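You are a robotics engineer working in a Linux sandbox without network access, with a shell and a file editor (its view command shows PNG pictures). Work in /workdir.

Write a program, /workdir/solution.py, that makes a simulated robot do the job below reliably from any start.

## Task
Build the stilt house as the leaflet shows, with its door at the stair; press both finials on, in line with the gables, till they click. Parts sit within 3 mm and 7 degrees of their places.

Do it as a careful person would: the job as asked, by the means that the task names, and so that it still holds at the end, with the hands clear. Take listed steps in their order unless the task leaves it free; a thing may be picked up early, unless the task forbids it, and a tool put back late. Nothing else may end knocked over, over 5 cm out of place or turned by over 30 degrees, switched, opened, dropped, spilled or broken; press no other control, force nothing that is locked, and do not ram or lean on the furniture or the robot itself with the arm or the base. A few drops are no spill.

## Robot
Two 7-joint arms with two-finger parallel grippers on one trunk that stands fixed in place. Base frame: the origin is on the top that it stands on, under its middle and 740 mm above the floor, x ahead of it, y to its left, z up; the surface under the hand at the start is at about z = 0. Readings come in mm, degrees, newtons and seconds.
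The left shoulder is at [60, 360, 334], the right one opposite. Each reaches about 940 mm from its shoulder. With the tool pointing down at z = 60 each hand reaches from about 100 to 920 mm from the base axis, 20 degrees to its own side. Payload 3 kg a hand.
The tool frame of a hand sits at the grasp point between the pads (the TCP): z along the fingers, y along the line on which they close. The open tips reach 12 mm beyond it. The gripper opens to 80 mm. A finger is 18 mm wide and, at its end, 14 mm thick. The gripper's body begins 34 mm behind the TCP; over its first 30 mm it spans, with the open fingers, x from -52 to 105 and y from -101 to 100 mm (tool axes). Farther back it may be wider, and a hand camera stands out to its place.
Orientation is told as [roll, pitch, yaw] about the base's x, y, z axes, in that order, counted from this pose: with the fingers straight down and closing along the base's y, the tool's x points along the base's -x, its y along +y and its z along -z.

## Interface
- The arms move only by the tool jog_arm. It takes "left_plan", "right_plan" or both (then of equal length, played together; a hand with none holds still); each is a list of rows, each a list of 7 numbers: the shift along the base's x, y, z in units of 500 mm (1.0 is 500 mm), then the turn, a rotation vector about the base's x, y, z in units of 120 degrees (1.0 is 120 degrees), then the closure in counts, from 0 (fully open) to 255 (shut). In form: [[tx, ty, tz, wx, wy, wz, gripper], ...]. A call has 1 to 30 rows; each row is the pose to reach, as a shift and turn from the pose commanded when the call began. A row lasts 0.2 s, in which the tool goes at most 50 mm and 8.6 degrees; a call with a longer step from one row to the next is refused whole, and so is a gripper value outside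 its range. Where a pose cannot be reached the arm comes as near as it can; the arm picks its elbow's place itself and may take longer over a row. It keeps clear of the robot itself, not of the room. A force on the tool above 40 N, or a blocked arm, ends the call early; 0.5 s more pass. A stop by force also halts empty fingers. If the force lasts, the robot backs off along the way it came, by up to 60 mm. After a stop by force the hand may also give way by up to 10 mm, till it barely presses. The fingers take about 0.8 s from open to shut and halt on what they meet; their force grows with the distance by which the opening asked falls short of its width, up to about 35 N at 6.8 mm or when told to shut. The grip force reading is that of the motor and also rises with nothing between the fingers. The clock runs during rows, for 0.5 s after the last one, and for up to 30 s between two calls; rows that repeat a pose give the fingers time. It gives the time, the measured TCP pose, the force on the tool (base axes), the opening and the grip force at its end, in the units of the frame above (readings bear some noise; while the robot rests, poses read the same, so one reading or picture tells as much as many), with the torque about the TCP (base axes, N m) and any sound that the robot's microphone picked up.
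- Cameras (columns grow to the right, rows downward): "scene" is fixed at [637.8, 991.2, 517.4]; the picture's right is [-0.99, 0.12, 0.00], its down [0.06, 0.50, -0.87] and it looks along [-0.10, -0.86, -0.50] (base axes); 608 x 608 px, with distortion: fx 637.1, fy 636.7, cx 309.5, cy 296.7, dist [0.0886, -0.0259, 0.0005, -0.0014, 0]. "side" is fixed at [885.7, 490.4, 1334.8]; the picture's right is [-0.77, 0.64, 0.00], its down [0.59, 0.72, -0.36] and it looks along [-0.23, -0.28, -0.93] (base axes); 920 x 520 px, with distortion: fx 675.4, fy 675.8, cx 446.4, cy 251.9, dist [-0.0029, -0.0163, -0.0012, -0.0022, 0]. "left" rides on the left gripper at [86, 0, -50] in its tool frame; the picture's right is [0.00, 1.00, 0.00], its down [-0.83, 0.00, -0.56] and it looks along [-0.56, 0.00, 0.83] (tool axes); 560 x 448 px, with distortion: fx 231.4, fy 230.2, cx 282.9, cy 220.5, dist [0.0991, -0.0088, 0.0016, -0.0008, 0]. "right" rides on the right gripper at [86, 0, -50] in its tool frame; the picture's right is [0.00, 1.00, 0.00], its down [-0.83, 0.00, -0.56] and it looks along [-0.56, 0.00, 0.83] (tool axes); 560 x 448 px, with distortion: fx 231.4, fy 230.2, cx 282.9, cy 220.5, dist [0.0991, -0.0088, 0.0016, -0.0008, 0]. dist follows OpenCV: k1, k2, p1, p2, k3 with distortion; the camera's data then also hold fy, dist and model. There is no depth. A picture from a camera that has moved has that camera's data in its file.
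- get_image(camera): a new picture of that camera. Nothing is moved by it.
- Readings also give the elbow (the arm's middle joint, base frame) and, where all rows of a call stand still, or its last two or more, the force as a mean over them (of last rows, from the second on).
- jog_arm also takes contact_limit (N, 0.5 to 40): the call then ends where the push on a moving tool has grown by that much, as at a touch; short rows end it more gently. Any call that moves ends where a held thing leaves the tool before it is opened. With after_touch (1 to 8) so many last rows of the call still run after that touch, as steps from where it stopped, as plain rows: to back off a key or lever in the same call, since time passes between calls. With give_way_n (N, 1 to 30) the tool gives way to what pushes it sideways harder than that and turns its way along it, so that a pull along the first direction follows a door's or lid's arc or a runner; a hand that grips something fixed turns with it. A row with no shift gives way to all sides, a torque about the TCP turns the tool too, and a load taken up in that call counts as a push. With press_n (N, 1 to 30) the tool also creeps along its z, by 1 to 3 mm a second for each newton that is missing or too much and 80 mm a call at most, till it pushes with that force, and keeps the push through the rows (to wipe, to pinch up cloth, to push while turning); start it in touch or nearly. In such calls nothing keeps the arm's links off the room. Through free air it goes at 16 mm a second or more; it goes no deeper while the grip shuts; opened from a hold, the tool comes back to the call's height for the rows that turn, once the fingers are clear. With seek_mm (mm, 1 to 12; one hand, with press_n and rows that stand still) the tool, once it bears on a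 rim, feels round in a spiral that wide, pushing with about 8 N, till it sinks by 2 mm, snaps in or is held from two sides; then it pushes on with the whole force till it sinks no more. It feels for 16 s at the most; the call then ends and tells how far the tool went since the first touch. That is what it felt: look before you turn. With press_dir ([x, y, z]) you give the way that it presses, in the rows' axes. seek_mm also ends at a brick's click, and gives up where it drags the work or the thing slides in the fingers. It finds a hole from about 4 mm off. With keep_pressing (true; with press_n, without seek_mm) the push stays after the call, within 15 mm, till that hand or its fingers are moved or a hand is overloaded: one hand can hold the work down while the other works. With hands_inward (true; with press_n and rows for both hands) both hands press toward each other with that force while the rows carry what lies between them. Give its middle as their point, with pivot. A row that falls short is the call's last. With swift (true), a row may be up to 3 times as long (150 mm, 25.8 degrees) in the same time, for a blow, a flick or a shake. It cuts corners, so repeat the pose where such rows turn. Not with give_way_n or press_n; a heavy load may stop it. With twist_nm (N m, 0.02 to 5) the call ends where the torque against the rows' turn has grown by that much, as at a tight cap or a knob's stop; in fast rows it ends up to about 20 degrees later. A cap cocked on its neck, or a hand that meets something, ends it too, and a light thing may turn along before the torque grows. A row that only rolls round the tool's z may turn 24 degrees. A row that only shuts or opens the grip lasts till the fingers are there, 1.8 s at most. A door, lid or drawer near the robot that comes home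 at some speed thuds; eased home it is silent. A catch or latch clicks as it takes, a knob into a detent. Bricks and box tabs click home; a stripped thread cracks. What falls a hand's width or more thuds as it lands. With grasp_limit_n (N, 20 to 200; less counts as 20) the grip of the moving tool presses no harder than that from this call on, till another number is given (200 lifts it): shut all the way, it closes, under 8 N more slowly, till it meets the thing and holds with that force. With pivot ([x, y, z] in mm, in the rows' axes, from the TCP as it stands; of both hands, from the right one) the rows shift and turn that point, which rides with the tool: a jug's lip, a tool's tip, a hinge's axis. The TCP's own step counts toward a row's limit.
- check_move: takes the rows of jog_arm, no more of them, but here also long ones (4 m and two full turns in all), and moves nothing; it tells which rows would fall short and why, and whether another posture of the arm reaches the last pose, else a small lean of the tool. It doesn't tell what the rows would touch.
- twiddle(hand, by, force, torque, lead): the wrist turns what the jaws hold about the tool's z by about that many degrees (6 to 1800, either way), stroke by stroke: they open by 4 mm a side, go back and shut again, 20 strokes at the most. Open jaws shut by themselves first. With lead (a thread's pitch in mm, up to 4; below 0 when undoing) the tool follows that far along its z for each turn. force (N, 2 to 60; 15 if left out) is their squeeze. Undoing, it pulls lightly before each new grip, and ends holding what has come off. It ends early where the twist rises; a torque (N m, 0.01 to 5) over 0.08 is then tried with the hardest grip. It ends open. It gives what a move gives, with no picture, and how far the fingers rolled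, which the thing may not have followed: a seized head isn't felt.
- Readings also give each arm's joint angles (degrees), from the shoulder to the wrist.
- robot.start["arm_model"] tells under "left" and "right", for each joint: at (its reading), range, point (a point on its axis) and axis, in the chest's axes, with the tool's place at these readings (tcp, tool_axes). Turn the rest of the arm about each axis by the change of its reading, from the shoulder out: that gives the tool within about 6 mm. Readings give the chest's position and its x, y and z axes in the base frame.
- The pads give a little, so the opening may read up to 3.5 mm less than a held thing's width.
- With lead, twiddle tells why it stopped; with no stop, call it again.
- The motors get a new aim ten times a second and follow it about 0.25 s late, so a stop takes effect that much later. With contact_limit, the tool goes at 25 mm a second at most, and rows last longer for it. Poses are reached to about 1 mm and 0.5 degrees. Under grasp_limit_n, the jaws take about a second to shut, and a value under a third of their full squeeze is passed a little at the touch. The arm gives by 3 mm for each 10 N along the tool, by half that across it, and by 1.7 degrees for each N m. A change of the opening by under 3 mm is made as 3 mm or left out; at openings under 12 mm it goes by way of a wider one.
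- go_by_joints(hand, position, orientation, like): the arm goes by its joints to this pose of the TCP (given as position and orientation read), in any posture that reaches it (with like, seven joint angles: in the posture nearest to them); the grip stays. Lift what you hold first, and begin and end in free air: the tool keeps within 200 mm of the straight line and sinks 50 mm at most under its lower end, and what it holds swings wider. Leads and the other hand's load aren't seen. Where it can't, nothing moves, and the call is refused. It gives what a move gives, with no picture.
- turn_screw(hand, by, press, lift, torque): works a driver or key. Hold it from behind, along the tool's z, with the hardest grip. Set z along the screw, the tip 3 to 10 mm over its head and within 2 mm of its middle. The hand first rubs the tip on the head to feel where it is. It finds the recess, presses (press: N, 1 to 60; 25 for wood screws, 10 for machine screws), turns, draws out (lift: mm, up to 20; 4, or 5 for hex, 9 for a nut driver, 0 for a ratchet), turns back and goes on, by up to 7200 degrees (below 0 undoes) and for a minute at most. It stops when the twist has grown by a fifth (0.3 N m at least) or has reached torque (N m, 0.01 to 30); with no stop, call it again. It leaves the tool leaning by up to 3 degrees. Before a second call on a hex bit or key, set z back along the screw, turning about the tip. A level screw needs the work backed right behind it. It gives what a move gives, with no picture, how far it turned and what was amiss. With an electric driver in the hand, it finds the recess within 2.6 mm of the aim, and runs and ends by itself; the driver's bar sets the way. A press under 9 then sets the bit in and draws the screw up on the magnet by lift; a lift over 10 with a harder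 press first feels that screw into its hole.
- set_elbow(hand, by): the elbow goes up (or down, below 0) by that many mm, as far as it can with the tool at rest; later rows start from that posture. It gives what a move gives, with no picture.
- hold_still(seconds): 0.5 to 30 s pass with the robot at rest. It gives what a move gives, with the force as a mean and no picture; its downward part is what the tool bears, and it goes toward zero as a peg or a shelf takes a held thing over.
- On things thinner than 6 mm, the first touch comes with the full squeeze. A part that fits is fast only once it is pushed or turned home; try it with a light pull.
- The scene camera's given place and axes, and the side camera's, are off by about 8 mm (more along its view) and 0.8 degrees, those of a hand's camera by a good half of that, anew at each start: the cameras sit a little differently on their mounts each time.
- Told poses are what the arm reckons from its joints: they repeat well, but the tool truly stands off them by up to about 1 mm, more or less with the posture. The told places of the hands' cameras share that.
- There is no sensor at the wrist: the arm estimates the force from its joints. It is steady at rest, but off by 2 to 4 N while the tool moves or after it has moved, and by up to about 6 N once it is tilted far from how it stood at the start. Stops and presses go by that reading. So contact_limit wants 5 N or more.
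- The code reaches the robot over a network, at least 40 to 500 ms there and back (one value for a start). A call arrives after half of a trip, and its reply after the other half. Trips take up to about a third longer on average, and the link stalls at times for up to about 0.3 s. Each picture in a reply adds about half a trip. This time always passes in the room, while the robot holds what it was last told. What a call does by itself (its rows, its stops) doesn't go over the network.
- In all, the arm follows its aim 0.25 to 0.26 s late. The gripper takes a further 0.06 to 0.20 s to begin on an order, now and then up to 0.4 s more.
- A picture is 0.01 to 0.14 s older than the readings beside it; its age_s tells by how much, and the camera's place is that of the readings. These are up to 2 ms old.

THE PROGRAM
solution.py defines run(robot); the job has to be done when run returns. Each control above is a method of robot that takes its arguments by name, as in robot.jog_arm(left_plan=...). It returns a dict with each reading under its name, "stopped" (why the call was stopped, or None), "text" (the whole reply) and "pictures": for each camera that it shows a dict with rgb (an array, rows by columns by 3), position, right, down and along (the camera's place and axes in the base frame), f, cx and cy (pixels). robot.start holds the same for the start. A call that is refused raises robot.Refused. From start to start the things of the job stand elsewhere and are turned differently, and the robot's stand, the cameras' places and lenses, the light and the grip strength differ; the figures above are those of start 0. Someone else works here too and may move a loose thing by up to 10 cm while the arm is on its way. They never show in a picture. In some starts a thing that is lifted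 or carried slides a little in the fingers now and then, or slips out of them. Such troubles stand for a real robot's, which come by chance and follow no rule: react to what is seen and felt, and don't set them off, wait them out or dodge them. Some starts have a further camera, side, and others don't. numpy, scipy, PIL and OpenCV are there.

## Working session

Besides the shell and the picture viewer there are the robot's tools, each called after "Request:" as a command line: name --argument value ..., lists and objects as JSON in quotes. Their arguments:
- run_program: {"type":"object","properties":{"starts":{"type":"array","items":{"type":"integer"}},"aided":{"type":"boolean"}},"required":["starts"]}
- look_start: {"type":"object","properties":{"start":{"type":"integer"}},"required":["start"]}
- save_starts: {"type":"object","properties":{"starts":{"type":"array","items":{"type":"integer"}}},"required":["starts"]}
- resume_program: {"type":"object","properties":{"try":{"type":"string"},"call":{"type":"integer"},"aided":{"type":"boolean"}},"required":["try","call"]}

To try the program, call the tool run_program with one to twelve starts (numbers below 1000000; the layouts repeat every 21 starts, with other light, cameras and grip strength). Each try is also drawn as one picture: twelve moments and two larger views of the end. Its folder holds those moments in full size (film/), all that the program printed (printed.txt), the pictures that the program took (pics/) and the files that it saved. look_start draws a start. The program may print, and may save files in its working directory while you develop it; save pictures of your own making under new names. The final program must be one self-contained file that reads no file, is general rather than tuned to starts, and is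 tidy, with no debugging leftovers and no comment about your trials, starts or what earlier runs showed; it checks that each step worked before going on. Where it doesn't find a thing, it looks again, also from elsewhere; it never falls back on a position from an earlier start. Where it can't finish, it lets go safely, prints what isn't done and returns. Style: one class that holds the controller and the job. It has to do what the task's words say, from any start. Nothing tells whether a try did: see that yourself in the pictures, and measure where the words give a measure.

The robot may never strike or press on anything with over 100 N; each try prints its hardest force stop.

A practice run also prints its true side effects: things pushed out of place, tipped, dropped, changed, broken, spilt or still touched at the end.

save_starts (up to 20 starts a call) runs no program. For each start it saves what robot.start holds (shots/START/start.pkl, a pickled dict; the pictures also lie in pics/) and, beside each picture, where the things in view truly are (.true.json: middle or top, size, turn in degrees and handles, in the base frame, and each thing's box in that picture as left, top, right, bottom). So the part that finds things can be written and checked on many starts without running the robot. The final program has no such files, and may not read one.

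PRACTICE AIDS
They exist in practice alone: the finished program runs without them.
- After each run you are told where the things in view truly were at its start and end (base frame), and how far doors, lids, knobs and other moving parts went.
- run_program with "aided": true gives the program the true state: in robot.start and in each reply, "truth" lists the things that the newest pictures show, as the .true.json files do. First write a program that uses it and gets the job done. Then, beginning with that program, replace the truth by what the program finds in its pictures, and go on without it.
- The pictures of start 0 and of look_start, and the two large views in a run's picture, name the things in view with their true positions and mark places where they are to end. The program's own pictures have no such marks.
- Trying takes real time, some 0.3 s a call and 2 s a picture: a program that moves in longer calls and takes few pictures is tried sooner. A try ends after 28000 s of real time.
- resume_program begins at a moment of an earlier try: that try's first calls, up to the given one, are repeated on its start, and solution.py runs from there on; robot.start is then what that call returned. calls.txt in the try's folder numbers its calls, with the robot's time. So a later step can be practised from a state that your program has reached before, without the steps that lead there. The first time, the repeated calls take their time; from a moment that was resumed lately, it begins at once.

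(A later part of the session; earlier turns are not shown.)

```bash
cd /workdir && cat dev/meas.py dev/geo.py dev/mos.py; cat /tmp/tab.py; python /tmp/tab.py 0 21
```

```text
"""offline parametric edge fitting"""
from geo import *
from scipy.spatial import ConvexHull
def ring(cx,cy,a,b=None,n=32):
    t=np.arange(n)*2*np.pi/n; return np.stack([cx+a*np.cos(t),cy+(b or a)*np.sin(t)],1)
def rect(cx,cy,w,h): return np.array([[-w,-h],[w,-h],[w,h],[-w,h]])/2+[cx,cy]
def rrect(w,h,r,n=4):
    out=[]
    for k,(sx,sy) in enumerate([(1,1),(-1,1),(-1,-1),(1,-1)]):
        t=(k+np.linspace(0,1,n))*np.pi/2
        out.append(np.stack([sx*(w/2-r)+r*np.cos(t),sy*(h/2-r)+r*np.sin(t)],1))
    return np.vstack(out)
def lift(P,c,axis): return np.insert(np.asarray(P,float),axis,c,axis=1)
def prism(P,lo,hi,axis=2): return np.vstack([lift(P,lo,axis),lift(P,hi,axis)])
def lathe(prof,cx=0,cy=0,n=20): return np.vstack([lift(ring(cx,cy,r,n=n),z,2) for r,z in prof])
def hull(V):
    H=ConvexHull(V); E=[]
    for i,s in enumerate(H.simplices):
        for k,j in enumerate(H.neighbors[i]):
            if j>i and H.equations[i,:3]@H.equations[j,:3]<0.9999: E.append((*np.delete(s,k),i,j))
    E=np.array(E); return np.unique(H.equations.round(5),axis=0),E[:,:2],H.equations[E[:,2],:3],H.equations[E[:,3],:3]
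class Model:
    """fn(params)-> (list of vertex arrays, list of (loop3d, normal))"""
    def __init__(s,fn,P,T): s.fn=fn; s.P=dict(P); s.T=T; s.topo()
    def verts(s,P):
        so,lo=s.fn(type('P',(),P)); return np.vstack(list(so)+[l for l,_ in lo])
    def topo(s):
        so,lo=s.fn(type('P',(),s.P)); o=0; s.planes=[]; E=[];A=[];B=[]
        for V in so:
            pl,e,a,b=hull(V); s.planes.append(pl); E.append(e+o); A.append(a); B.append(b); o+=len(V)
        for L,n in lo:
            i=np.arange(len(L)); e=np.stack([i,np.roll(i,-1)],1)
            if len(L)==2: e=e[:1]
            E.append(e+o); A.append(np.tile(n,(len(e),1))); B.append(np.tile(n,(len(e),1))); o+=len(L)
        s.E=np.vstack(E); s.A=np.vstack(A); s.B=np.vstack(B); s.V=s.verts(s.P)
def hidden(planes,c,X):
    h=np.zeros(len(X),bool)
    for pl in planes:
        a=pl[:,:3]@c+pl[:,3]+0.15; b=X@pl[:,:3].T+pl[:,3]+0.15
        with np.errstate(all='ignore'): t=a/(a-b)
        t0=np.where((a>0)&(b<=0),t,0).max(1); t1=np.where((a<=0)&(b>0),t,1).min(1)
        h|=(t0<t1)&~((a>0)&(b>0)).any(1)
    return h
FM=np.zeros((448,560),np.uint8)
cv2.fillPoly(FM,[np.array([[0,400],[125,292],[192,292],[192,370],[90,448],[0,448]]),np.array([[560,400],[430,292],[370,292],[370,370],[470,448],[560,448]])],1)
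def samples(m,p,Tc,others=(),sp=2.0,mask=True):
    Tm=np.linalg.inv(Tc)@m.T; c=np.linalg.inv(Tm)[:3,3]
    a=m.V[m.E[:,0]]; b=m.V[m.E[:,1]]; d=c-(a+b)/2; d/=np.linalg.norm(d,axis=1)[:,None]
    fa=(d*m.A).sum(1); fb=(d*m.B).sum(1); dot=(m.A*m.B).sum(1)
    use=((fa>0)!=(fb>0))|((fa>0.05)&(fb>0.05)&((dot<0.8)|(dot>0.99999)))
    ei=[];ts=[]
    ua=proj(p,tf(Tm,a)); ub=proj(p,tf(Tm,b)); L=np.linalg.norm(ua-ub,axis=1)
    for i in np.nonzero(use&(tf(Tm,a)[:,2]>10)&(tf(Tm,b)[:,2]>10)&(L<900))[0]:
        n=int(L[i]/sp)
        t=(np.arange(n)+.5)/n if n>0 else np.array([.5])
        if L[i]>8: t=t[(t*L[i]>1.5)&((1-t)*L[i]>1.5)]
        ei+=[i]*len(t); ts+=list(t)
    ei=np.array(ei,int); ts=np.array(ts)
    X=a[ei]+(b-a)[ei]*ts[:,None]; ok=~hidden(m.planes,c,X)
    for o in others:
        if o is not m:
            To=np.linalg.inv(o.T)@m.T; ok&=~hidden(o.planes,tf(To,c),tf(To,X))
    uv=proj(p,tf(Tm,X)); t=proj(p,tf(Tm,X+0.001*(b-a)[ei]))-uv; t/=np.linalg.norm(t,axis=1)[:,None]+1e-12
    H,W=p['rgb'].shape[:2]
    ok&=(uv[:,0]>4)&(uv[:,0]<W-5)&(uv[:,1]>4)&(uv[:,1]<H-5)
    if mask and W==560: ok[ok]&=FM[uv[ok,1].astype(int),uv[ok,0].astype(int)]==0
    return ei[ok],ts[ok],uv[ok],np.stack([-t[ok,1],t[ok,0]],1)
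def search(p,uv,n,R):
    if 'F' not in p: p['F']=cv2.GaussianBlur(p['rgb'].astype(np.float32),(0,0),0.5)
    s=np.arange(-R-1,R+1.01,0.5); t=np.stack([n[:,1],-n[:,0]],1); pr=0
    for k in(-1,0,1):
        q=(uv[:,None]+n[:,None]*s[None,:,None]+k*t[:,None]).astype(np.float32)
        pr=pr+cv2.remap(p['F'],q[...,0],q[...,1],cv2.INTER_CUBIC)/3
    g=np.linalg.norm(pr[:,2:]-pr[:,:-2],axis=2); s=s[1:-1]
    pk=(g[:,1:-1]>=g[:,2:])&(g[:,1:-1]>g[:,:-2]); sc=np.where(pk,g[:,1:-1]*np.exp(-0.5*(s[1:-1]/(R*0.6))**2),0)
    j=sc.argmax(1)+1; i=np.arange(len(j)); l,c,r=g[i,j-1],g[i,j],g[i,j+1]
    off=s[j]+0.25*(l-r)/np.minimum(l-2*c+r,-1e-6)
    return np.where(sc.max(1)>0,off,0),np.where(sc.max(1)>0,c,0)
def fit(models,views,eye,free,freeT,freeEye,Rs=(8,6,4,3,2,2,1.5,1.5),perview=0.3,verbose=True,mask=True):
    """free: list of (model,name); freeT: list of (model, dof list)"""
    for p in views: p.setdefault('dv',np.zeros(6))
    cam=lambda p,e,dv: camT(p)@e@delta(dv)
    for R in Rs:
        n0=len(free)+sum(len(d) for _,d in freeT); N=n0+6+6*len(views); H=np.zeros((N,N)); G=np.zeros(N); allr=[]
        dV={}
        for k,(m,nm) in enumerate(free):
            P=dict(m.P); P[nm]+=0.01; dV[k]=(m.verts(P)-m.V)
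        for vi,p in enumerate(views):
            Tc=cam(p,eye,p['dv']); Ti=np.linalg.inv(Tc)
            for m in models:
                ei,ts,uv,n=samples(m,p,Tc,models,mask=mask)
                if len(ei)<3: continue
                off,st=search(p,uv,n,R); pt=lambda V: V[m.E[ei,0]]*(1-ts[:,None])+V[m.E[ei,1]]*ts[:,None]
                X=pt(m.V); f=lambda T,X: ((proj(p,tf(T,X))-uv)*n).sum(1)/0.01
                J=np.zeros((len(ei),N))
                for k,(mm,nm) in enumerate(free):
                    if mm is m: J[:,k]=f(Ti@m.T,X+pt(dV[k]))
                k=len(free)
                for mm,dofs in freeT:
                    for d in dofs:
                        if mm is m: J[:,k]=f(Ti@m.T@delta(np.eye(6)[d]*0.01),X)
                        k+=1
                for d in range(6):
                    j=f(delta(-np.eye(6)[d]*0.01)@Ti@m.T,X); J[:,n0+6+6*vi+d]=j
                    if freeEye: J[:,n0+d]=j
                w=np.clip((st-3)/15,0,1)/(1+(off/(0.3*R))**2)**2/0.6**2
                H+=J.T@(J*w[:,None]); G+=J.T@(w*off); allr+=list(np.abs(off[st>10]))
            pw=1/np.array([perview]*3+[perview/6]*3)**2; sl=slice(n0+6+6*vi,n0+12+6*vi)
            H[sl,sl]+=np.diag(pw); G[sl]-=pw*p['dv']
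        H+=np.eye(N)*0.3
        x=np.linalg.solve(H,G); sd=np.sqrt(np.diag(np.linalg.inv(H)))
        for k,(m,nm) in enumerate(free): m.P[nm]+=x[k]
        k=len(free)
        for m,dofs in freeT:
            v=np.zeros(6); v[list(dofs)]=x[k:k+len(dofs)]; k+=len(dofs); m.T=m.T@delta(v)
        if freeEye: eye=eye@delta(x[n0:n0+6])
        for vi,p in enumerate(views): p['dv']=p['dv']+x[n0+6+6*vi:n0+12+6*vi]
        for m in models: m.topo()
    if verbose:
        print('median resid',np.median(allr).round(3),len(allr))
        print(', '.join(f'{nm}={m.P[nm]:.2f}({sd[k]:.2f})' for k,(m,nm) in enumerate(free)))
        for m,_ in freeT: print('T',m.T[:3,3].round(2),Rot.from_matrix(m.T[:3,:3]).as_euler('xyz',degrees=True).round(2))
        print('eye',eye[:3,3].round(2),Rot.from_matrix(eye[:3,:3]).as_rotvec(degrees=True).round(3),'dv rms',np.sqrt(np.mean([p['dv']**2 for p in views],0)).round(2))
    return eye
def draw(models,p,eye,size=500,pad=15,mask=True,dots=True):
    Tc=camT(p)@eye@delta(p.get('dv',np.zeros(6)))
    uv=np.vstack([samples(m,p,Tc,models,sp=2,mask=mask)[2] for m in models])
    if len(uv)==0: return cv2.resize(p['rgb'],(size,size))
    c=(uv.min(0)+uv.max(0))/2; s=size/((uv.max(0)-uv.min(0)).max()+2*pad)
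    M=np.array([[s,0,size/2-s*c[0]],[0,s,size/2-s*c[1]]]); im=cv2.warpAffine(p['rgb'],M,(size,size),flags=cv2.INTER_CUBIC)
    im=(255*(im/255)**0.75).astype(np.uint8)
    if dots:
        for u in uv@M[:,:2].T+M[:,2]: cv2.circle(im,(int(round(u[0])),int(round(u[1]))),1,(0,0,255),-1)
    return im
UP=np.array([0,0,1.])
def board(P):
    L=[rect(sx*P.hx,P.cy+sy*P.hy,P.hw,P.hw) for sx in(-1,1) for sy in(-1,1)]+[rect(P.sx,P.sy,P.sw,P.sl),ring(P.jx,P.jy,P.jr)]
    e=ring(P.ex,P.ey,P.ea,P.eb,64); segs=[e[[i,(i+1)%64]] for i in range(64) if not(abs(e[i,0])<20 and e[i,1]>-50)]
    return [prism(rrect(P.w,P.w,P.r),0,18)],[(lift(l,18,2),UP) for l in L+segs[:0]]+[(lift(e,18,2),UP)]
PB=dict(w=190,r=11.6,hx=44,hy=21,cy=23,hw=12.4,sx=0,sy=-53.5,sw=33,sl=55,jx=47,jy=-62,jr=10.4,ex=15.3,ey=-60.9,ea=53.3,eb=30.5)
def floor(P):
    L=[ring(sx*P.hx,sy*P.hy,P.hr,n=16) for sx in(-1,1) for sy in(-1,1)]+[rect(sx*P.wx,sy*P.wy,P.wl,P.ww) for sx in(-1,1) for sy in(-1,1)]+[rect(sx*P.gx,0,P.gw,P.gl) for sx in(-1,1)]
    return [prism(rrect(P.l,P.w,P.r),0,P.t),prism(rect(0,0,P.kl,P.kw),P.t,P.kh)],[(lift(l,P.t,2),UP) for l in L]
PF=dict(l=142,w=96,r=3,t=8,hx=44,hy=21,hr=3.6,wx=34,wy=35.5,wl=20.5,ww=5.5,gx=59.5,gw=5.5,gl=36.5,kl=56,kw=6,kh=36)
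def roof(P):
    m=P.m; top=lambda y:(P.ey-y)*m+P.ez
    so=[prism(np.array([[s*P.ey,P.ez],[s*P.ey,0],[s*P.bw,top(P.bw)-P.ez],[s*P.bw,top(P.bw)]]),-P.l,P.l,0) for s in(-1,1)]
    so.append(prism(np.array([[-P.bw,top(P.bw)-P.ez],[P.bw,top(P.bw)-P.ez],[P.bw,P.bh],[-P.bw,P.bh]]),-P.bl,P.bl,0))
    so+=[lathe([(P.pr,P.bh),(P.pr,P.p1),(P.pt,P.p2)],s*P.px) for s in(-1,1)]
    so+=[prism(np.array([[s*P.ry,top(P.ry)-P.ez],[s*P.ry,top(P.ry)-P.ez-P.rh],[0,top(0)-P.ez-P.rh],[0,top(0)-P.ez]]),e*P.r0,e*P.r1,0) for s in(-1,1) for e in(-1,1)]
    return so,[]
PR=dict(m=1.1,ey=59,ez=6,bw=8,l=71,bl=71,bh=80,pr=3.5,p1=86,pt=2,p2=90,px=59.5,ry=45,rh=8,r0=63,r1=67)
def finial(P):
    so=[prism(rect(0,0,P.a,P.b),0,P.h)]
    for s in(-1,1):
        d=np.array([s*np.sin(np.radians(P.ang)),np.cos(np.radians(P.ang))]); n=np.array([d[1],-d[0]]); c=np.array([0,P.cz])
        so.append(prism(np.array([c+d*l+n*w for l in(-P.l0,P.l1) for w in(-P.w/2,P.w/2)]),-P.t/2,P.t/2,0))
    return so,[(lift(ring(0,0,P.hr,n=16),0,2),-UP)]
PN=dict(a=16,b=16,h=14,ang=35,cz=18,l0=8,l1=18,w=4,t=4,hr=3.7)
def stair(P):
    return [prism(np.array([[-P.l/2+i*P.l/5,0 if i==0 else P.h0+(i-1)*P.dh],[P.l/2,0 if i==0 else P.h0+(i-1)*P.dh],[P.l/2,P.h0+i*P.dh],[-P.l/2+i*P.l/5,P.h0+i*P.dh]]),-P.w/2,P.w/2,0) for i in range(5)],[]
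PS=dict(l=54,w=32,h0=13,dh=11)
def jar(P):
    return [lathe([(P.r0,0),(P.r0,P.z0)]),lathe([(P.r0,P.z0),(P.r1,P.z1),(P.r2,P.z2),(P.r3,P.z3)]),lathe([(P.r3,P.z3),(P.r4,P.z4)])],[(lift(ring(0,0,P.ri,n=20),P.z4,2),UP)]
PJ=dict(r0=10,z0=5,r1=14.5,z1=15,r2=14,z2=22,r3=9,z3=29,r4=10.5,z4=33,ri=8)
def roof(P):
    m=P.m; top=lambda y:(P.ey-y)*m; un=lambda y:(P.ey-P.ew-y)*m
    so=[prism(np.array([[s*P.ey,0],[s*(P.ey-P.ew),0],[0,un(0)],[0,top(0)]]),-P.l,P.l,0) for s in(-1,1)]
    so.append(prism(np.array([[-P.bw,top(P.bw)],[P.bw,top(P.bw)],[P.bw,P.bh],[-P.bw,P.bh]]),-P.l,P.l,0))
    so+=[lathe([(P.pr,P.bh),(P.pr,P.p1),(P.pt,P.p2)],s*P.px) for s in(-1,1)]
    so+=[prism(np.array([[s*P.ry,un(P.ry)],[s*P.ry2,un(P.ry2)-P.rh],[0,un(0)-P.rh],[0,un(0)]]),e*(P.r1-3),e*P.r1,0) for s in(-1,1) for e in(-1,1)]
    return so,[]
PR=dict(m=1.19,ey=59.15,ew=5.2,bw=8,l=71,bh=82.3,pr=2.9,p1=88,pt=1.8,p2=90.4,px=57,ry=45,ry2=42,rh=8,r1=67)
def stilt(P):
    return [prism(rect(0,0,P.a,P.a),14,P.h),lathe([(P.pr,P.h),(P.pr,P.p1),(P.pt,P.p2)])],[]
PT=dict(a=12,h=60,pr=3.5,p1=67,pt=2,p2=71)

def toolT(rd,h): return pose(rd[h+'_position'],rd[h+'_orientation'])@np.diag([-1,1,-1,1.])
def reads(d): return [None]+[pickle.load(open(f,'rb'))['read'] for f in sorted(glob.glob(d+'/snap_*.pkl'))]
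YN=np.array([0,1.,0])
def faces(loops): return [(lift(l,s*2.5,1),s*YN) for l in loops for s in(-1,1)]
def wwall(P):
    L=[rect(x*P.wx,P.wz,P.fw,P.fh) for x in(-1,0,1)]+[rect(x*P.wx,P.wz,P.ow,P.oh) for x in(-1,0,1)]+[np.array([[-P.l/2,P.band],[P.l/2,P.band]])]
    return [prism(rect(0,P.h/2,P.l,P.h),-2.5,2.5,1)],faces(L)
PW=dict(l=112,h=50,wx=36,wz=28,fw=22,fh=26,ow=16,oh=20,band=46)
def dwall(P):
    L=[rect(x*P.wx,P.wz,P.fw,P.fh) for x in(-1,1)]+[rect(x*P.wx,P.wz,P.ow,P.oh) for x in(-1,1)]+[np.array([[-P.l/2,P.band],[P.l/2,P.band]]),rect(0,P.dh/2,P.dw,P.dh),rect(0,P.eh/2,P.ew,P.eh)]
    return [prism(rect(0,P.h/2,P.l,P.h),-2.5,2.5,1)],faces(L)
PD=dict(PW,dh=38,dw=24,eh=41,ew=30)
def gable(P):
    L=[rect(0,P.wz,P.fw,P.fh),rect(0,P.wz,P.ow,P.oh),np.array([[-P.l/2,P.band],[P.l/2,P.band]]),np.array([[-P.l/2+3,P.b2],[P.l/2-3,P.b2]])]
    return [prism(np.array([[-P.l/2,0],[P.l/2,0],[P.l/2,P.h],[P.tw,P.H],[-P.tw,P.H],[-P.l/2,P.h]]),-2.5,2.5,1)],faces(L)
PG=dict(l=78,h=50,H=93,tw=3,wz=28,fw=22,fh=26,ow=16,oh=20,band=46,b2=52)
def stilt(P):
    return [prism(rect(0,0,P.a,P.a),P.z0,P.h),lathe([(P.pr,P.h),(P.pr,P.p1),(P.pt,P.p2)])],[]
PT=dict(a=12,h=60,pr=3.5,p1=67,pt=2,p2=71,z0=14)
def rack(P): return [prism(rect(0,0,P.l0,P.w0),0,P.h0),prism(rect(0,0,P.l1,P.w1),P.h0,P.h1)],[]
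import numpy as np, cv2, glob, pickle
from scipy.spatial.transform import Rotation as Rot
from mos import mosaic, load
def pose(p=(0,0,0),r=(0,0,0)):
    T=np.eye(4); T[:3,:3]=Rot.from_euler('xyz',r,degrees=True).as_matrix(); T[:3,3]=p; return T
def delta(v):
    T=np.eye(4); T[:3,:3]=Rot.from_rotvec(v[3:6],degrees=True).as_matrix(); T[:3,3]=v[:3]; return T
def tf(T,P): return P@T[:3,:3].T+T[:3,3]
def camT(p):
    M=np.array([p['right'],p['down'],p['along']]).T; u,_,v=np.linalg.svd(M)
    T=np.eye(4); T[:3,:3]=u@v; T[:3,3]=p['position']; return T
def proj(p,Pc):
    x=Pc[...,0]/Pc[...,2]; y=Pc[...,1]/Pc[...,2]; k1,k2,p1,p2,k3=p['dist']; r=x*x+y*y
    g=1+r*(k1+r*(k2+r*k3))
    return np.stack([p['f']*(x*g+2*p1*x*y+p2*(r+2*x*x))+p['cx'],p['fy']*(y*g+p1*(r+2*y*y)+2*p2*x*y)+p['cy']],-1)
def ortho(p,Tc,T,xr,yr,s=4,grid=10):
    xs=np.arange(xr[0],xr[1],1/s); ys=np.arange(yr[1],yr[0],-1/s)
    X,Y=np.meshgrid(xs,ys); P=np.stack([X,Y,0*X],-1)
    uv=proj(p,tf(np.linalg.inv(Tc)@T,P)).astype(np.float32)
    im=cv2.remap(p['rgb'],uv[...,0],uv[...,1],cv2.INTER_CUBIC)
    if grid:
        for x in range(int(np.ceil(xr[0]/grid)*grid),xr[1],grid):
            for y in range(int(np.ceil(yr[0]/grid)*grid),yr[1],grid):
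                c=(int((x-xr[0])*s),int((yr[1]-y)*s)); cv2.circle(im,c,1 if (x%50 or y%50) else 3,(0,0,255) if x and y else (255,0,255),-1)
    return im
def snaps(d): return [None]+[load(f) for f in sorted(glob.glob(d+'/snap_*.pkl'))]
import sys,glob,pickle,numpy as np,cv2
def mosaic(ims,out,cols=3,scale=1.0,labels=None):
    ims=[cv2.resize(i,None,fx=scale,fy=scale,interpolation=cv2.INTER_CUBIC if scale>1 else cv2.INTER_AREA) if scale!=1 else i.copy() for i in ims]
    h=max(i.shape[0] for i in ims); w=max(i.shape[1] for i in ims)
    rows=(len(ims)+cols-1)//cols
    W=np.zeros((h*rows,w*cols,3),np.uint8)
    for k,i in enumerate(ims):
        i=np.ascontiguousarray(i)
        if labels is not None: cv2.putText(i,str(labels[k]),(4,16),0,0.55,(255,0,255),2)
        W[h*(k//cols):h*(k//cols)+i.shape[0],w*(k%cols):w*(k%cols)+i.shape[1]]=i
    cv2.imwrite(out,W[...,::-1])
def load(f):
    r=pickle.load(open(f,'rb')); return list(r['pictures'].values())[0]
if __name__=='__main__':
    fs=sorted(glob.glob(sys.argv[1]+'/snap_*.pkl'))
    idx=[int(a) for a in sys.argv[3:]]
    mosaic([load(fs[i-1])['rgb'] for i in idx],sys.argv[2],labels=idx)
import json,glob,pickle,sys
for s in range(int(sys.argv[1]),int(sys.argv[2])):
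    th={}
    for f in glob.glob(f'shots/{s}/pics/*.true.json'):
        for t in json.load(open(f))['things']:
            th[(t['name'],tuple(t['centre']))]=t
    st=pickle.load(open(f'shots/{s}/start.pkl','rb'))
    print(s,list(st['pictures']),st['pictures']['scene']['position'],st['pictures']['scene']['f'], st['pictures']['left']['f'],st['pictures']['left']['rgb'].shape, st['left_position'],st['right_position'])
    print('   ','; '.join(f"{k[0].split()[-1] if 'wall' not in k[0] else k[0].split()[0]} {int(k[1][0])},{int(k[1][1])},{int(k[1][2])} y{int(t['yaw'])}" for k,t in sorted(th.items())))
0 ['scene', 'right', 'left', 'side'] [637.8 991.2 517.4] 637.1 231.4 (448, 560, 3) [540.3, 191.0, 331.5] [624.9, -244.1, 283.2]
    finial 316,353,8 y172; finial 426,436,8 y-115; door 613,-110,37 y90; gable 448,-110,58 y90; gable 503,-110,58 y90; board 557,97,9 y-162; floor 618,347,18 y59; roof 447,314,45 y90; leaflet 224,53,133 y102; jar 622,570,17 y-62; stilt 448,-245,42 y90; stilt 496,-245,42 y90; stilt 544,-245,42 y90; stilt 592,-245,42 y90; stair 703,481,29 y53; window 558,-110,37 y90
1 ['scene', 'right', 'left', 'side'] [964.7 900.8 519.5] 563.2 231.4 (448, 560, 3) [655.0, 241.0, 295.8] [632.7, -250.2, 347.3]
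    finial 324,461,8 y-37; finial 638,508,8 y103; door 613,-110,37 y90; gable 448,-110,58 y90; gable 503,-110,58 y90; board 519,75,9 y-91; floor 644,275,18 y-1; roof 464,355,45 y79; jar 324,386,17 y-50; stilt 448,-245,42 y90; stilt 496,-245,42 y90; stilt 544,-245,42 y90; stilt 592,-245,42 y90; stair 446,569,29 y52; window 558,-110,37 y90
2 ['scene', 'right', 'left', 'side'] [1111.6 -540.2  453.5] 637.5 231.4 (448, 560, 3) [636.6, 228.9, 326.1] [554.4, -205.0, 279.6]
    finial 659,414,8 y-72; finial 683,262,8 y32; door 613,-110,37 y90; gable 448,-110,58 y90; gable 503,-110,58 y90; board 596,83,9 y-177; floor 454,576,18 y-166; roof 488,315,45 y-12; jar 328,324,17 y-153; stilt 448,-245,42 y90; stilt 496,-245,42 y90; stilt 544,-245,42 y90; stilt 592,-245,42 y90; stair 681,505,29 y-171; window 558,-110,37 y90
3 ['scene', 'right', 'left', 'side'] [ 813.3 -660.1  333.5] 570.8 231.4 (448, 560, 3) [615.6, 328.1, 295.4] [594.2, -192.1, 273.8]
    finial 366,497,8 y-11; finial 382,195,8 y-4; door 613,-60,37 y90; gable 448,-60,58 y90; gable 503,-60,58 y90; board 603,128,9 y84; floor 551,334,18 y-14; roof 630,564,45 y-63; jar 481,495,17 y-77; stilt 448,-195,42 y90; stilt 496,-195,42 y90; stilt 544,-195,42 y90; stilt 592,-195,42 y90; stair 382,311,29 y20; window 558,-60,37 y90
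4 ['scene', 'right', 'left', 'side'] [ 678.4 1369.6  544.2] 820.5 231.4 (448, 560, 3) [475.4, 279.4, 328.3] [479.2, -192.5, 314.5]
    finial 513,588,8 y-95; finial 701,388,8 y153; door 613,-110,37 y90; gable 448,-110,58 y90; gable 503,-110,58 y90; board 577,110,9 y-11; floor 611,331,18 y85; roof 410,343,45 y175; leaflet 216,4,133 y105; jar 709,332,17 y-131; stilt 448,-245,42 y90; stilt 496,-245,42 y90; stilt 544,-245,42 y90; stilt 592,-245,42 y90; stair 572,469,29 y-18; window 558,-110,37 y90
5 ['scene', 'right', 'left', 'side'] [804.9 894.  514.5] 641.8 231.4 (448, 560, 3) [535.0, 203.8, 324.5] [591.4, -238.3, 333.4]
    finial 325,384,8 y99; finial 631,493,8 y-87; door 613,-110,37 y90; gable 448,-110,58 y90; gable 503,-110,58 y90; board 531,60,9 y90; floor 653,346,18 y79; roof 455,342,45 y-44; leaflet 198,64,133 y100; jar 711,218,17 y-113; stilt 448,-245,42 y90; stilt 496,-245,42 y90; stilt 544,-245,42 y90; stilt 592,-245,42 y90; stair 500,511,29 y-151; window 558,-110,37 y90
6 ['scene', 'right', 'left', 'side'] [1612.9 1377.7  625.5] 820.5 231.4 (448, 560, 3) [543.8, 263.6, 310.6] [624.6, -258.5, 332.5]
    finial 422,17,8 y-169; finial 611,390,8 y-107; door 613,-110,37 y90; gable 448,-110,58 y90; gable 503,-110,58 y90; board 586,79,9 y-169; floor 684,516,18 y-82; roof 464,290,45 y-177; jar 514,418,17 y89; stilt 448,-245,42 y90; stilt 496,-245,42 y90; stilt 544,-245,42 y90; stilt 592,-245,42 y90; stair 528,481,29 y-158; window 558,-110,37 y90
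7 ['scene', 'right', 'left', 'side'] [1369.6 -671.1  678.1] 820.5 231.4 (448, 560, 3) [588.5, 294.2, 326.8] [578.6, -283.1, 259.1]
    finial 511,567,8 y-172; finial 526,475,8 y-149; door 613,-110,37 y90; gable 448,-110,58 y90; gable 503,-110,58 y90; board 494,94,9 y63; floor 645,379,18 y-86; roof 489,322,45 y92; jar 667,185,17 y-29; stilt 448,-245,42 y90; stilt 496,-245,42 y90; stilt 544,-245,42 y90; stilt 592,-245,42 y90; stair 635,511,29 y-115; window 558,-110,37 y90
8 ['scene', 'right', 'left', 'side'] [1099.1  861.3  412.3] 510.9 231.4 (448, 560, 3) [521.8, 267.7, 303.8] [598.5, -263.0, 344.2]
    finial 279,351,8 y109; finial 657,489,8 y13; door 613,-110,37 y90; gable 448,-110,58 y90; gable 503,-110,58 y90; board 581,100,9 y-127; floor 317,461,18 y9; roof 445,323,45 y-176; leaflet 200,84,133 y91; jar 377,144,17 y-135; stilt 448,-245,42 y90; stilt 496,-245,42 y90; stilt 544,-245,42 y90; stilt 592,-245,42 y90; stair 514,536,29 y-136; window 558,-110,37 y90
9 ['scene', 'right', 'left', 'side'] [1089.   795.4  389.9] 515.0 231.4 (448, 560, 3) [512.4, 235.6, 257.9] [550.7, -242.1, 331.9]
    finial 519,399,8 y92; finial 558,496,8 y-91; door 613,-110,37 y90; gable 448,-110,58 y90; gable 503,-110,58 y90; board 598,88,9 y96; floor 610,314,18 y100; roof 401,414,45 y176; leaflet 220,77,133 y77; jar 432,256,17 y-46; stilt 448,-245,42 y90; stilt 496,-245,42 y90; stilt 544,-245,42 y90; stilt 592,-245,42 y90; stair 636,434,29 y-66; window 558,-110,37 y90
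10 ['scene', 'right', 'left', 'side'] [1136.8 1586.2  805.7] 820.5 231.4 (448, 560, 3) [629.0, 256.3, 350.0] [581.2, -285.2, 248.1]
    finial 250,318,8 y12; finial 339,406,8 y176; door 563,-110,37 y90; gable 398,-110,58 y90; gable 453,-110,58 y90; board 504,81,9 y-6; floor 618,364,18 y-66; roof 436,314,45 y90; jar 304,561,17 y26; stilt 398,-245,42 y90; stilt 446,-245,42 y90; stilt 494,-245,42 y90; stilt 542,-245,42 y90; stair 514,526,29 y-100; window 508,-110,37 y90
11 ['scene', 'right', 'left', 'side'] [1085.3  799.8  515.3] 525.6 231.4 (448, 560, 3) [523.6, 197.5, 260.0] [552.8, -277.8, 318.3]
    finial 498,558,8 y85; finial 613,546,8 y166; door 613,-110,37 y90; gable 448,-110,58 y90; gable 503,-110,58 y90; board 476,80,9 y4; floor 665,295,18 y105; roof 464,323,45 y118; leaflet 260,173,133 y91; jar 527,483,17 y164; stilt 448,-245,42 y90; stilt 496,-245,42 y90; stilt 544,-245,42 y90; stilt 592,-245,42 y90; stair 327,483,29 y-99; window 558,-110,37 y90
12 ['scene', 'right', 'left', 'side'] [ 812.2 -638.5  466.8] 635.8 231.4 (448, 560, 3) [560.9, 230.5, 324.7] [607.3, -251.7, 326.5]
    finial 260,480,8 y-63; finial 329,377,8 y-157; door 613,-110,37 y90; gable 448,-110,58 y90; gable 503,-110,58 y90; board 561,109,9 y-83; floor 649,366,18 y-20; roof 464,315,45 y89; jar 547,532,17 y-144; stilt 448,-245,42 y90; stilt 496,-245,42 y90; stilt 544,-245,42 y90; stilt 592,-245,42 y90; stair 673,577,29 y-141; window 558,-110,37 y90
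13 ['scene', 'right', 'left', 'side'] [910.3 909.1 494.3] 620.3 231.4 (448, 560, 3) [490.9, 215.2, 318.0] [567.6, -218.7, 304.1]
    finial 249,334,8 y151; finial 447,477,8 y53; door 613,-110,37 y90; gable 448,-110,58 y90; gable 503,-110,58 y90; board 511,95,9 y88; floor 664,320,18 y142; roof 472,334,45 y-133; leaflet 237,69,133 y91; jar 392,469,17 y106; stilt 448,-245,42 y90; stilt 496,-245,42 y90; stilt 544,-245,42 y90; stilt 592,-245,42 y90; stair 691,532,29 y42; window 558,-110,37 y90
14 ['scene', 'right', 'left', 'side'] [ 1194.1 -1003.9   369.9] 820.5 231.4 (448, 560, 3) [634.6, 203.9, 249.4] [535.1, -278.3, 316.7]
    finial 302,376,8 y39; finial 486,137,8 y171; door 613,-110,37 y90; gable 448,-110,58 y90; gable 503,-110,58 y90; board 633,83,9 y3; floor 630,421,18 y31; roof 460,315,45 y87; leaflet 231,73,133 y100; jar 632,225,17 y-90; stilt 448,-245,42 y90; stilt 496,-245,42 y90; stilt 544,-245,42 y90; stilt 592,-245,42 y90; stair 286,453,29 y15; window 558,-110,37 y90
15 ['scene', 'right', 'left', 'side'] [ 701.2 1031.9  426. ] 592.6 231.4 (448, 560, 3) [570.6, 260.5, 246.7] [640.9, -270.9, 241.6]
    finial 234,442,8 y-28; finial 411,478,8 y3; door 613,-110,37 y90; gable 448,-110,58 y90; gable 503,-110,58 y90; board 551,65,9 y5; floor 656,509,18 y-84; roof 574,317,45 y87; leaflet 246,-2,133 y86; jar 283,291,17 y-135; stilt 448,-245,42 y90; stilt 496,-245,42 y90; stilt 544,-245,42 y90; stilt 592,-245,42 y90; stair 713,342,29 y80; window 558,-110,37 y90
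16 ['scene', 'right', 'left', 'side'] [1001.3  890.6  402.8] 563.6 231.4 (448, 560, 3) [544.2, 225.4, 265.9] [559.8, -240.1, 241.8]
    finial 305,371,8 y-137; finial 632,265,8 y71; door 613,-110,37 y90; gable 448,-110,58 y90; gable 503,-110,58 y90; board 523,101,9 y-170; floor 646,444,18 y126; roof 461,349,45 y89; leaflet 274,113,133 y89; jar 452,537,17 y-107; stilt 448,-245,42 y90; stilt 496,-245,42 y90; stilt 544,-245,42 y90; stilt 592,-245,42 y90; stair 518,477,29 y-134; window 558,-110,37 y90
17 ['scene', 'right', 'left', 'side'] [ 951.  -621.9  403.5] 583.1 231.4 (448, 560, 3) [605.6, 302.5, 334.7] [581.2, -228.3, 348.8]
    finial 429,118,8 y-87; finial 588,428,8 y48; door 613,-110,37 y90; gable 448,-110,58 y90; gable 503,-110,58 y90; board 620,81,9 y165; floor 616,313,18 y-168; roof 433,312,45 y-61; jar 527,510,17 y175; stilt 448,-245,42 y90; stilt 496,-245,42 y90; stilt 544,-245,42 y90; stilt 592,-245,42 y90; stair 420,472,29 y-97; window 558,-110,37 y90
18 ['scene', 'right', 'left', 'side'] [ 828.5 -633.8  492.9] 737.3 231.4 (448, 560, 3) [502.4, 249.7, 259.0] [554.6, -149.1, 271.0]
    finial 260,453,8 y-148; finial 337,382,8 y-103; door 613,-110,37 y90; gable 448,-110,58 y90; gable 503,-110,58 y90; board 486,65,9 y3; floor 541,288,18 y-34; roof 624,500,45 y-65; leaflet 265,39,133 y91; jar 407,294,17 y41; stilt 448,-245,42 y90; stilt 496,-245,42 y90; stilt 544,-245,42 y90; stilt 592,-245,42 y90; stair 482,536,29 y-102; window 558,-110,37 y90
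19 ['scene', 'right', 'left', 'side'] [ 911.8 -576.9  339.4] 679.0 231.4 (448, 560, 3) [576.2, 326.6, 245.8] [532.8, -171.6, 279.6]
    finial 222,344,8 y18; finial 499,507,8 y-16; door 513,-60,37 y90; gable 348,-60,58 y90; gable 403,-60,58 y90; board 452,136,9 y11; floor 513,345,18 y96; roof 369,382,45 y-102; leaflet 207,48,133 y92; jar 167,576,17 y-120; stilt 348,-195,42 y90; stilt 396,-195,42 y90; stilt 444,-195,42 y90; stilt 492,-195,42 y90; stair 547,595,29 y-131; window 458,-60,37 y90
20 ['scene', 'right', 'left', 'side'] [ 794.1 -664.4  478.5] 729.5 231.4 (448, 560, 3) [548.5, 242.4, 266.7] [526.0, -267.2, 335.3]
    finial 519,512,8 y58; finial 633,435,8 y-29; door 613,-110,37 y90; gable 448,-110,58 y90; gable 503,-110,58 y90; board 557,94,9 y80; floor 646,300,18 y27; roof 469,336,45 y86; leaflet 242,156,133 y86; jar 367,478,17 y-84; stilt 448,-245,42 y90; stilt 496,-245,42 y90; stilt 544,-245,42 y90; stilt 592,-245,42 y90; stair 671,521,29 y-2; window 558,-110,37 y90
```

View /workdir/start0/pics/000_scene.png

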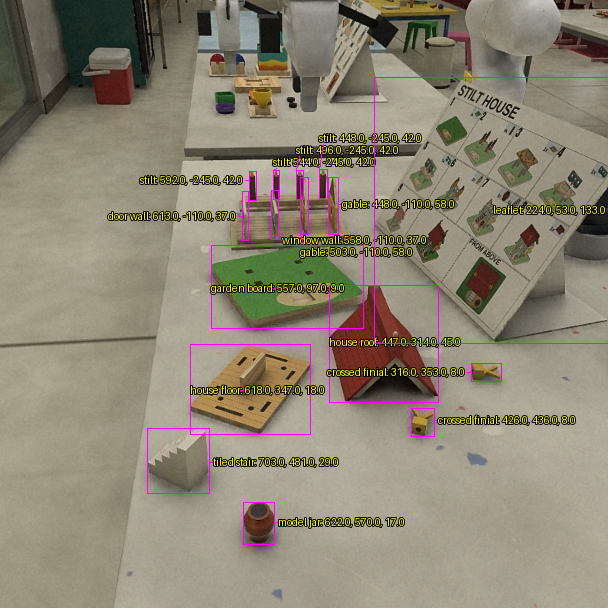

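View /workdir/start0/pics/000_side.png

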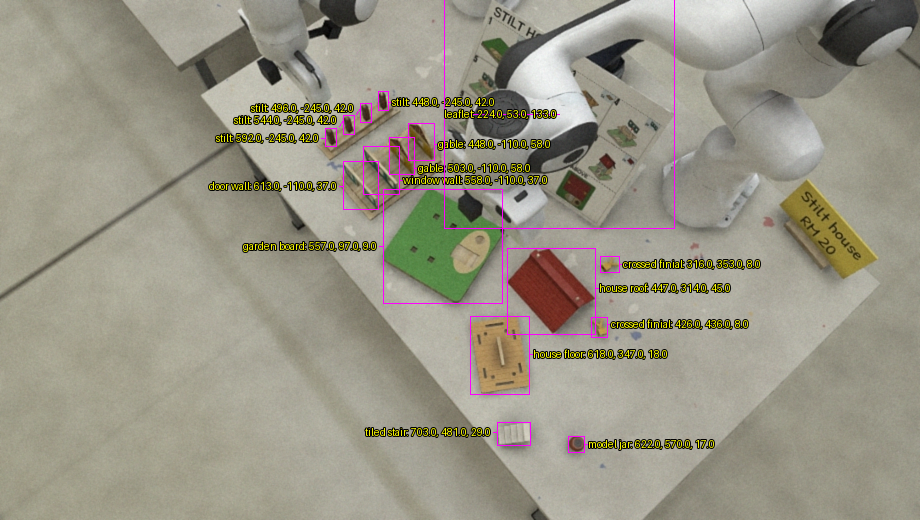

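```bash
cd /workdir && sed -i 's/b.view_pose((330,430,0),400,-170,75)/b.view_pose((320,430,0),420,-170,62)/' dev/survey_dev.py && cat src/p0_head.py src/p1_geometry.py src/p2_shapes.py src/p3_arm.py src/p4_motion.py dev/survey_dev.py > solution.py && python -c "import solution"
```

```text
(no output)
```

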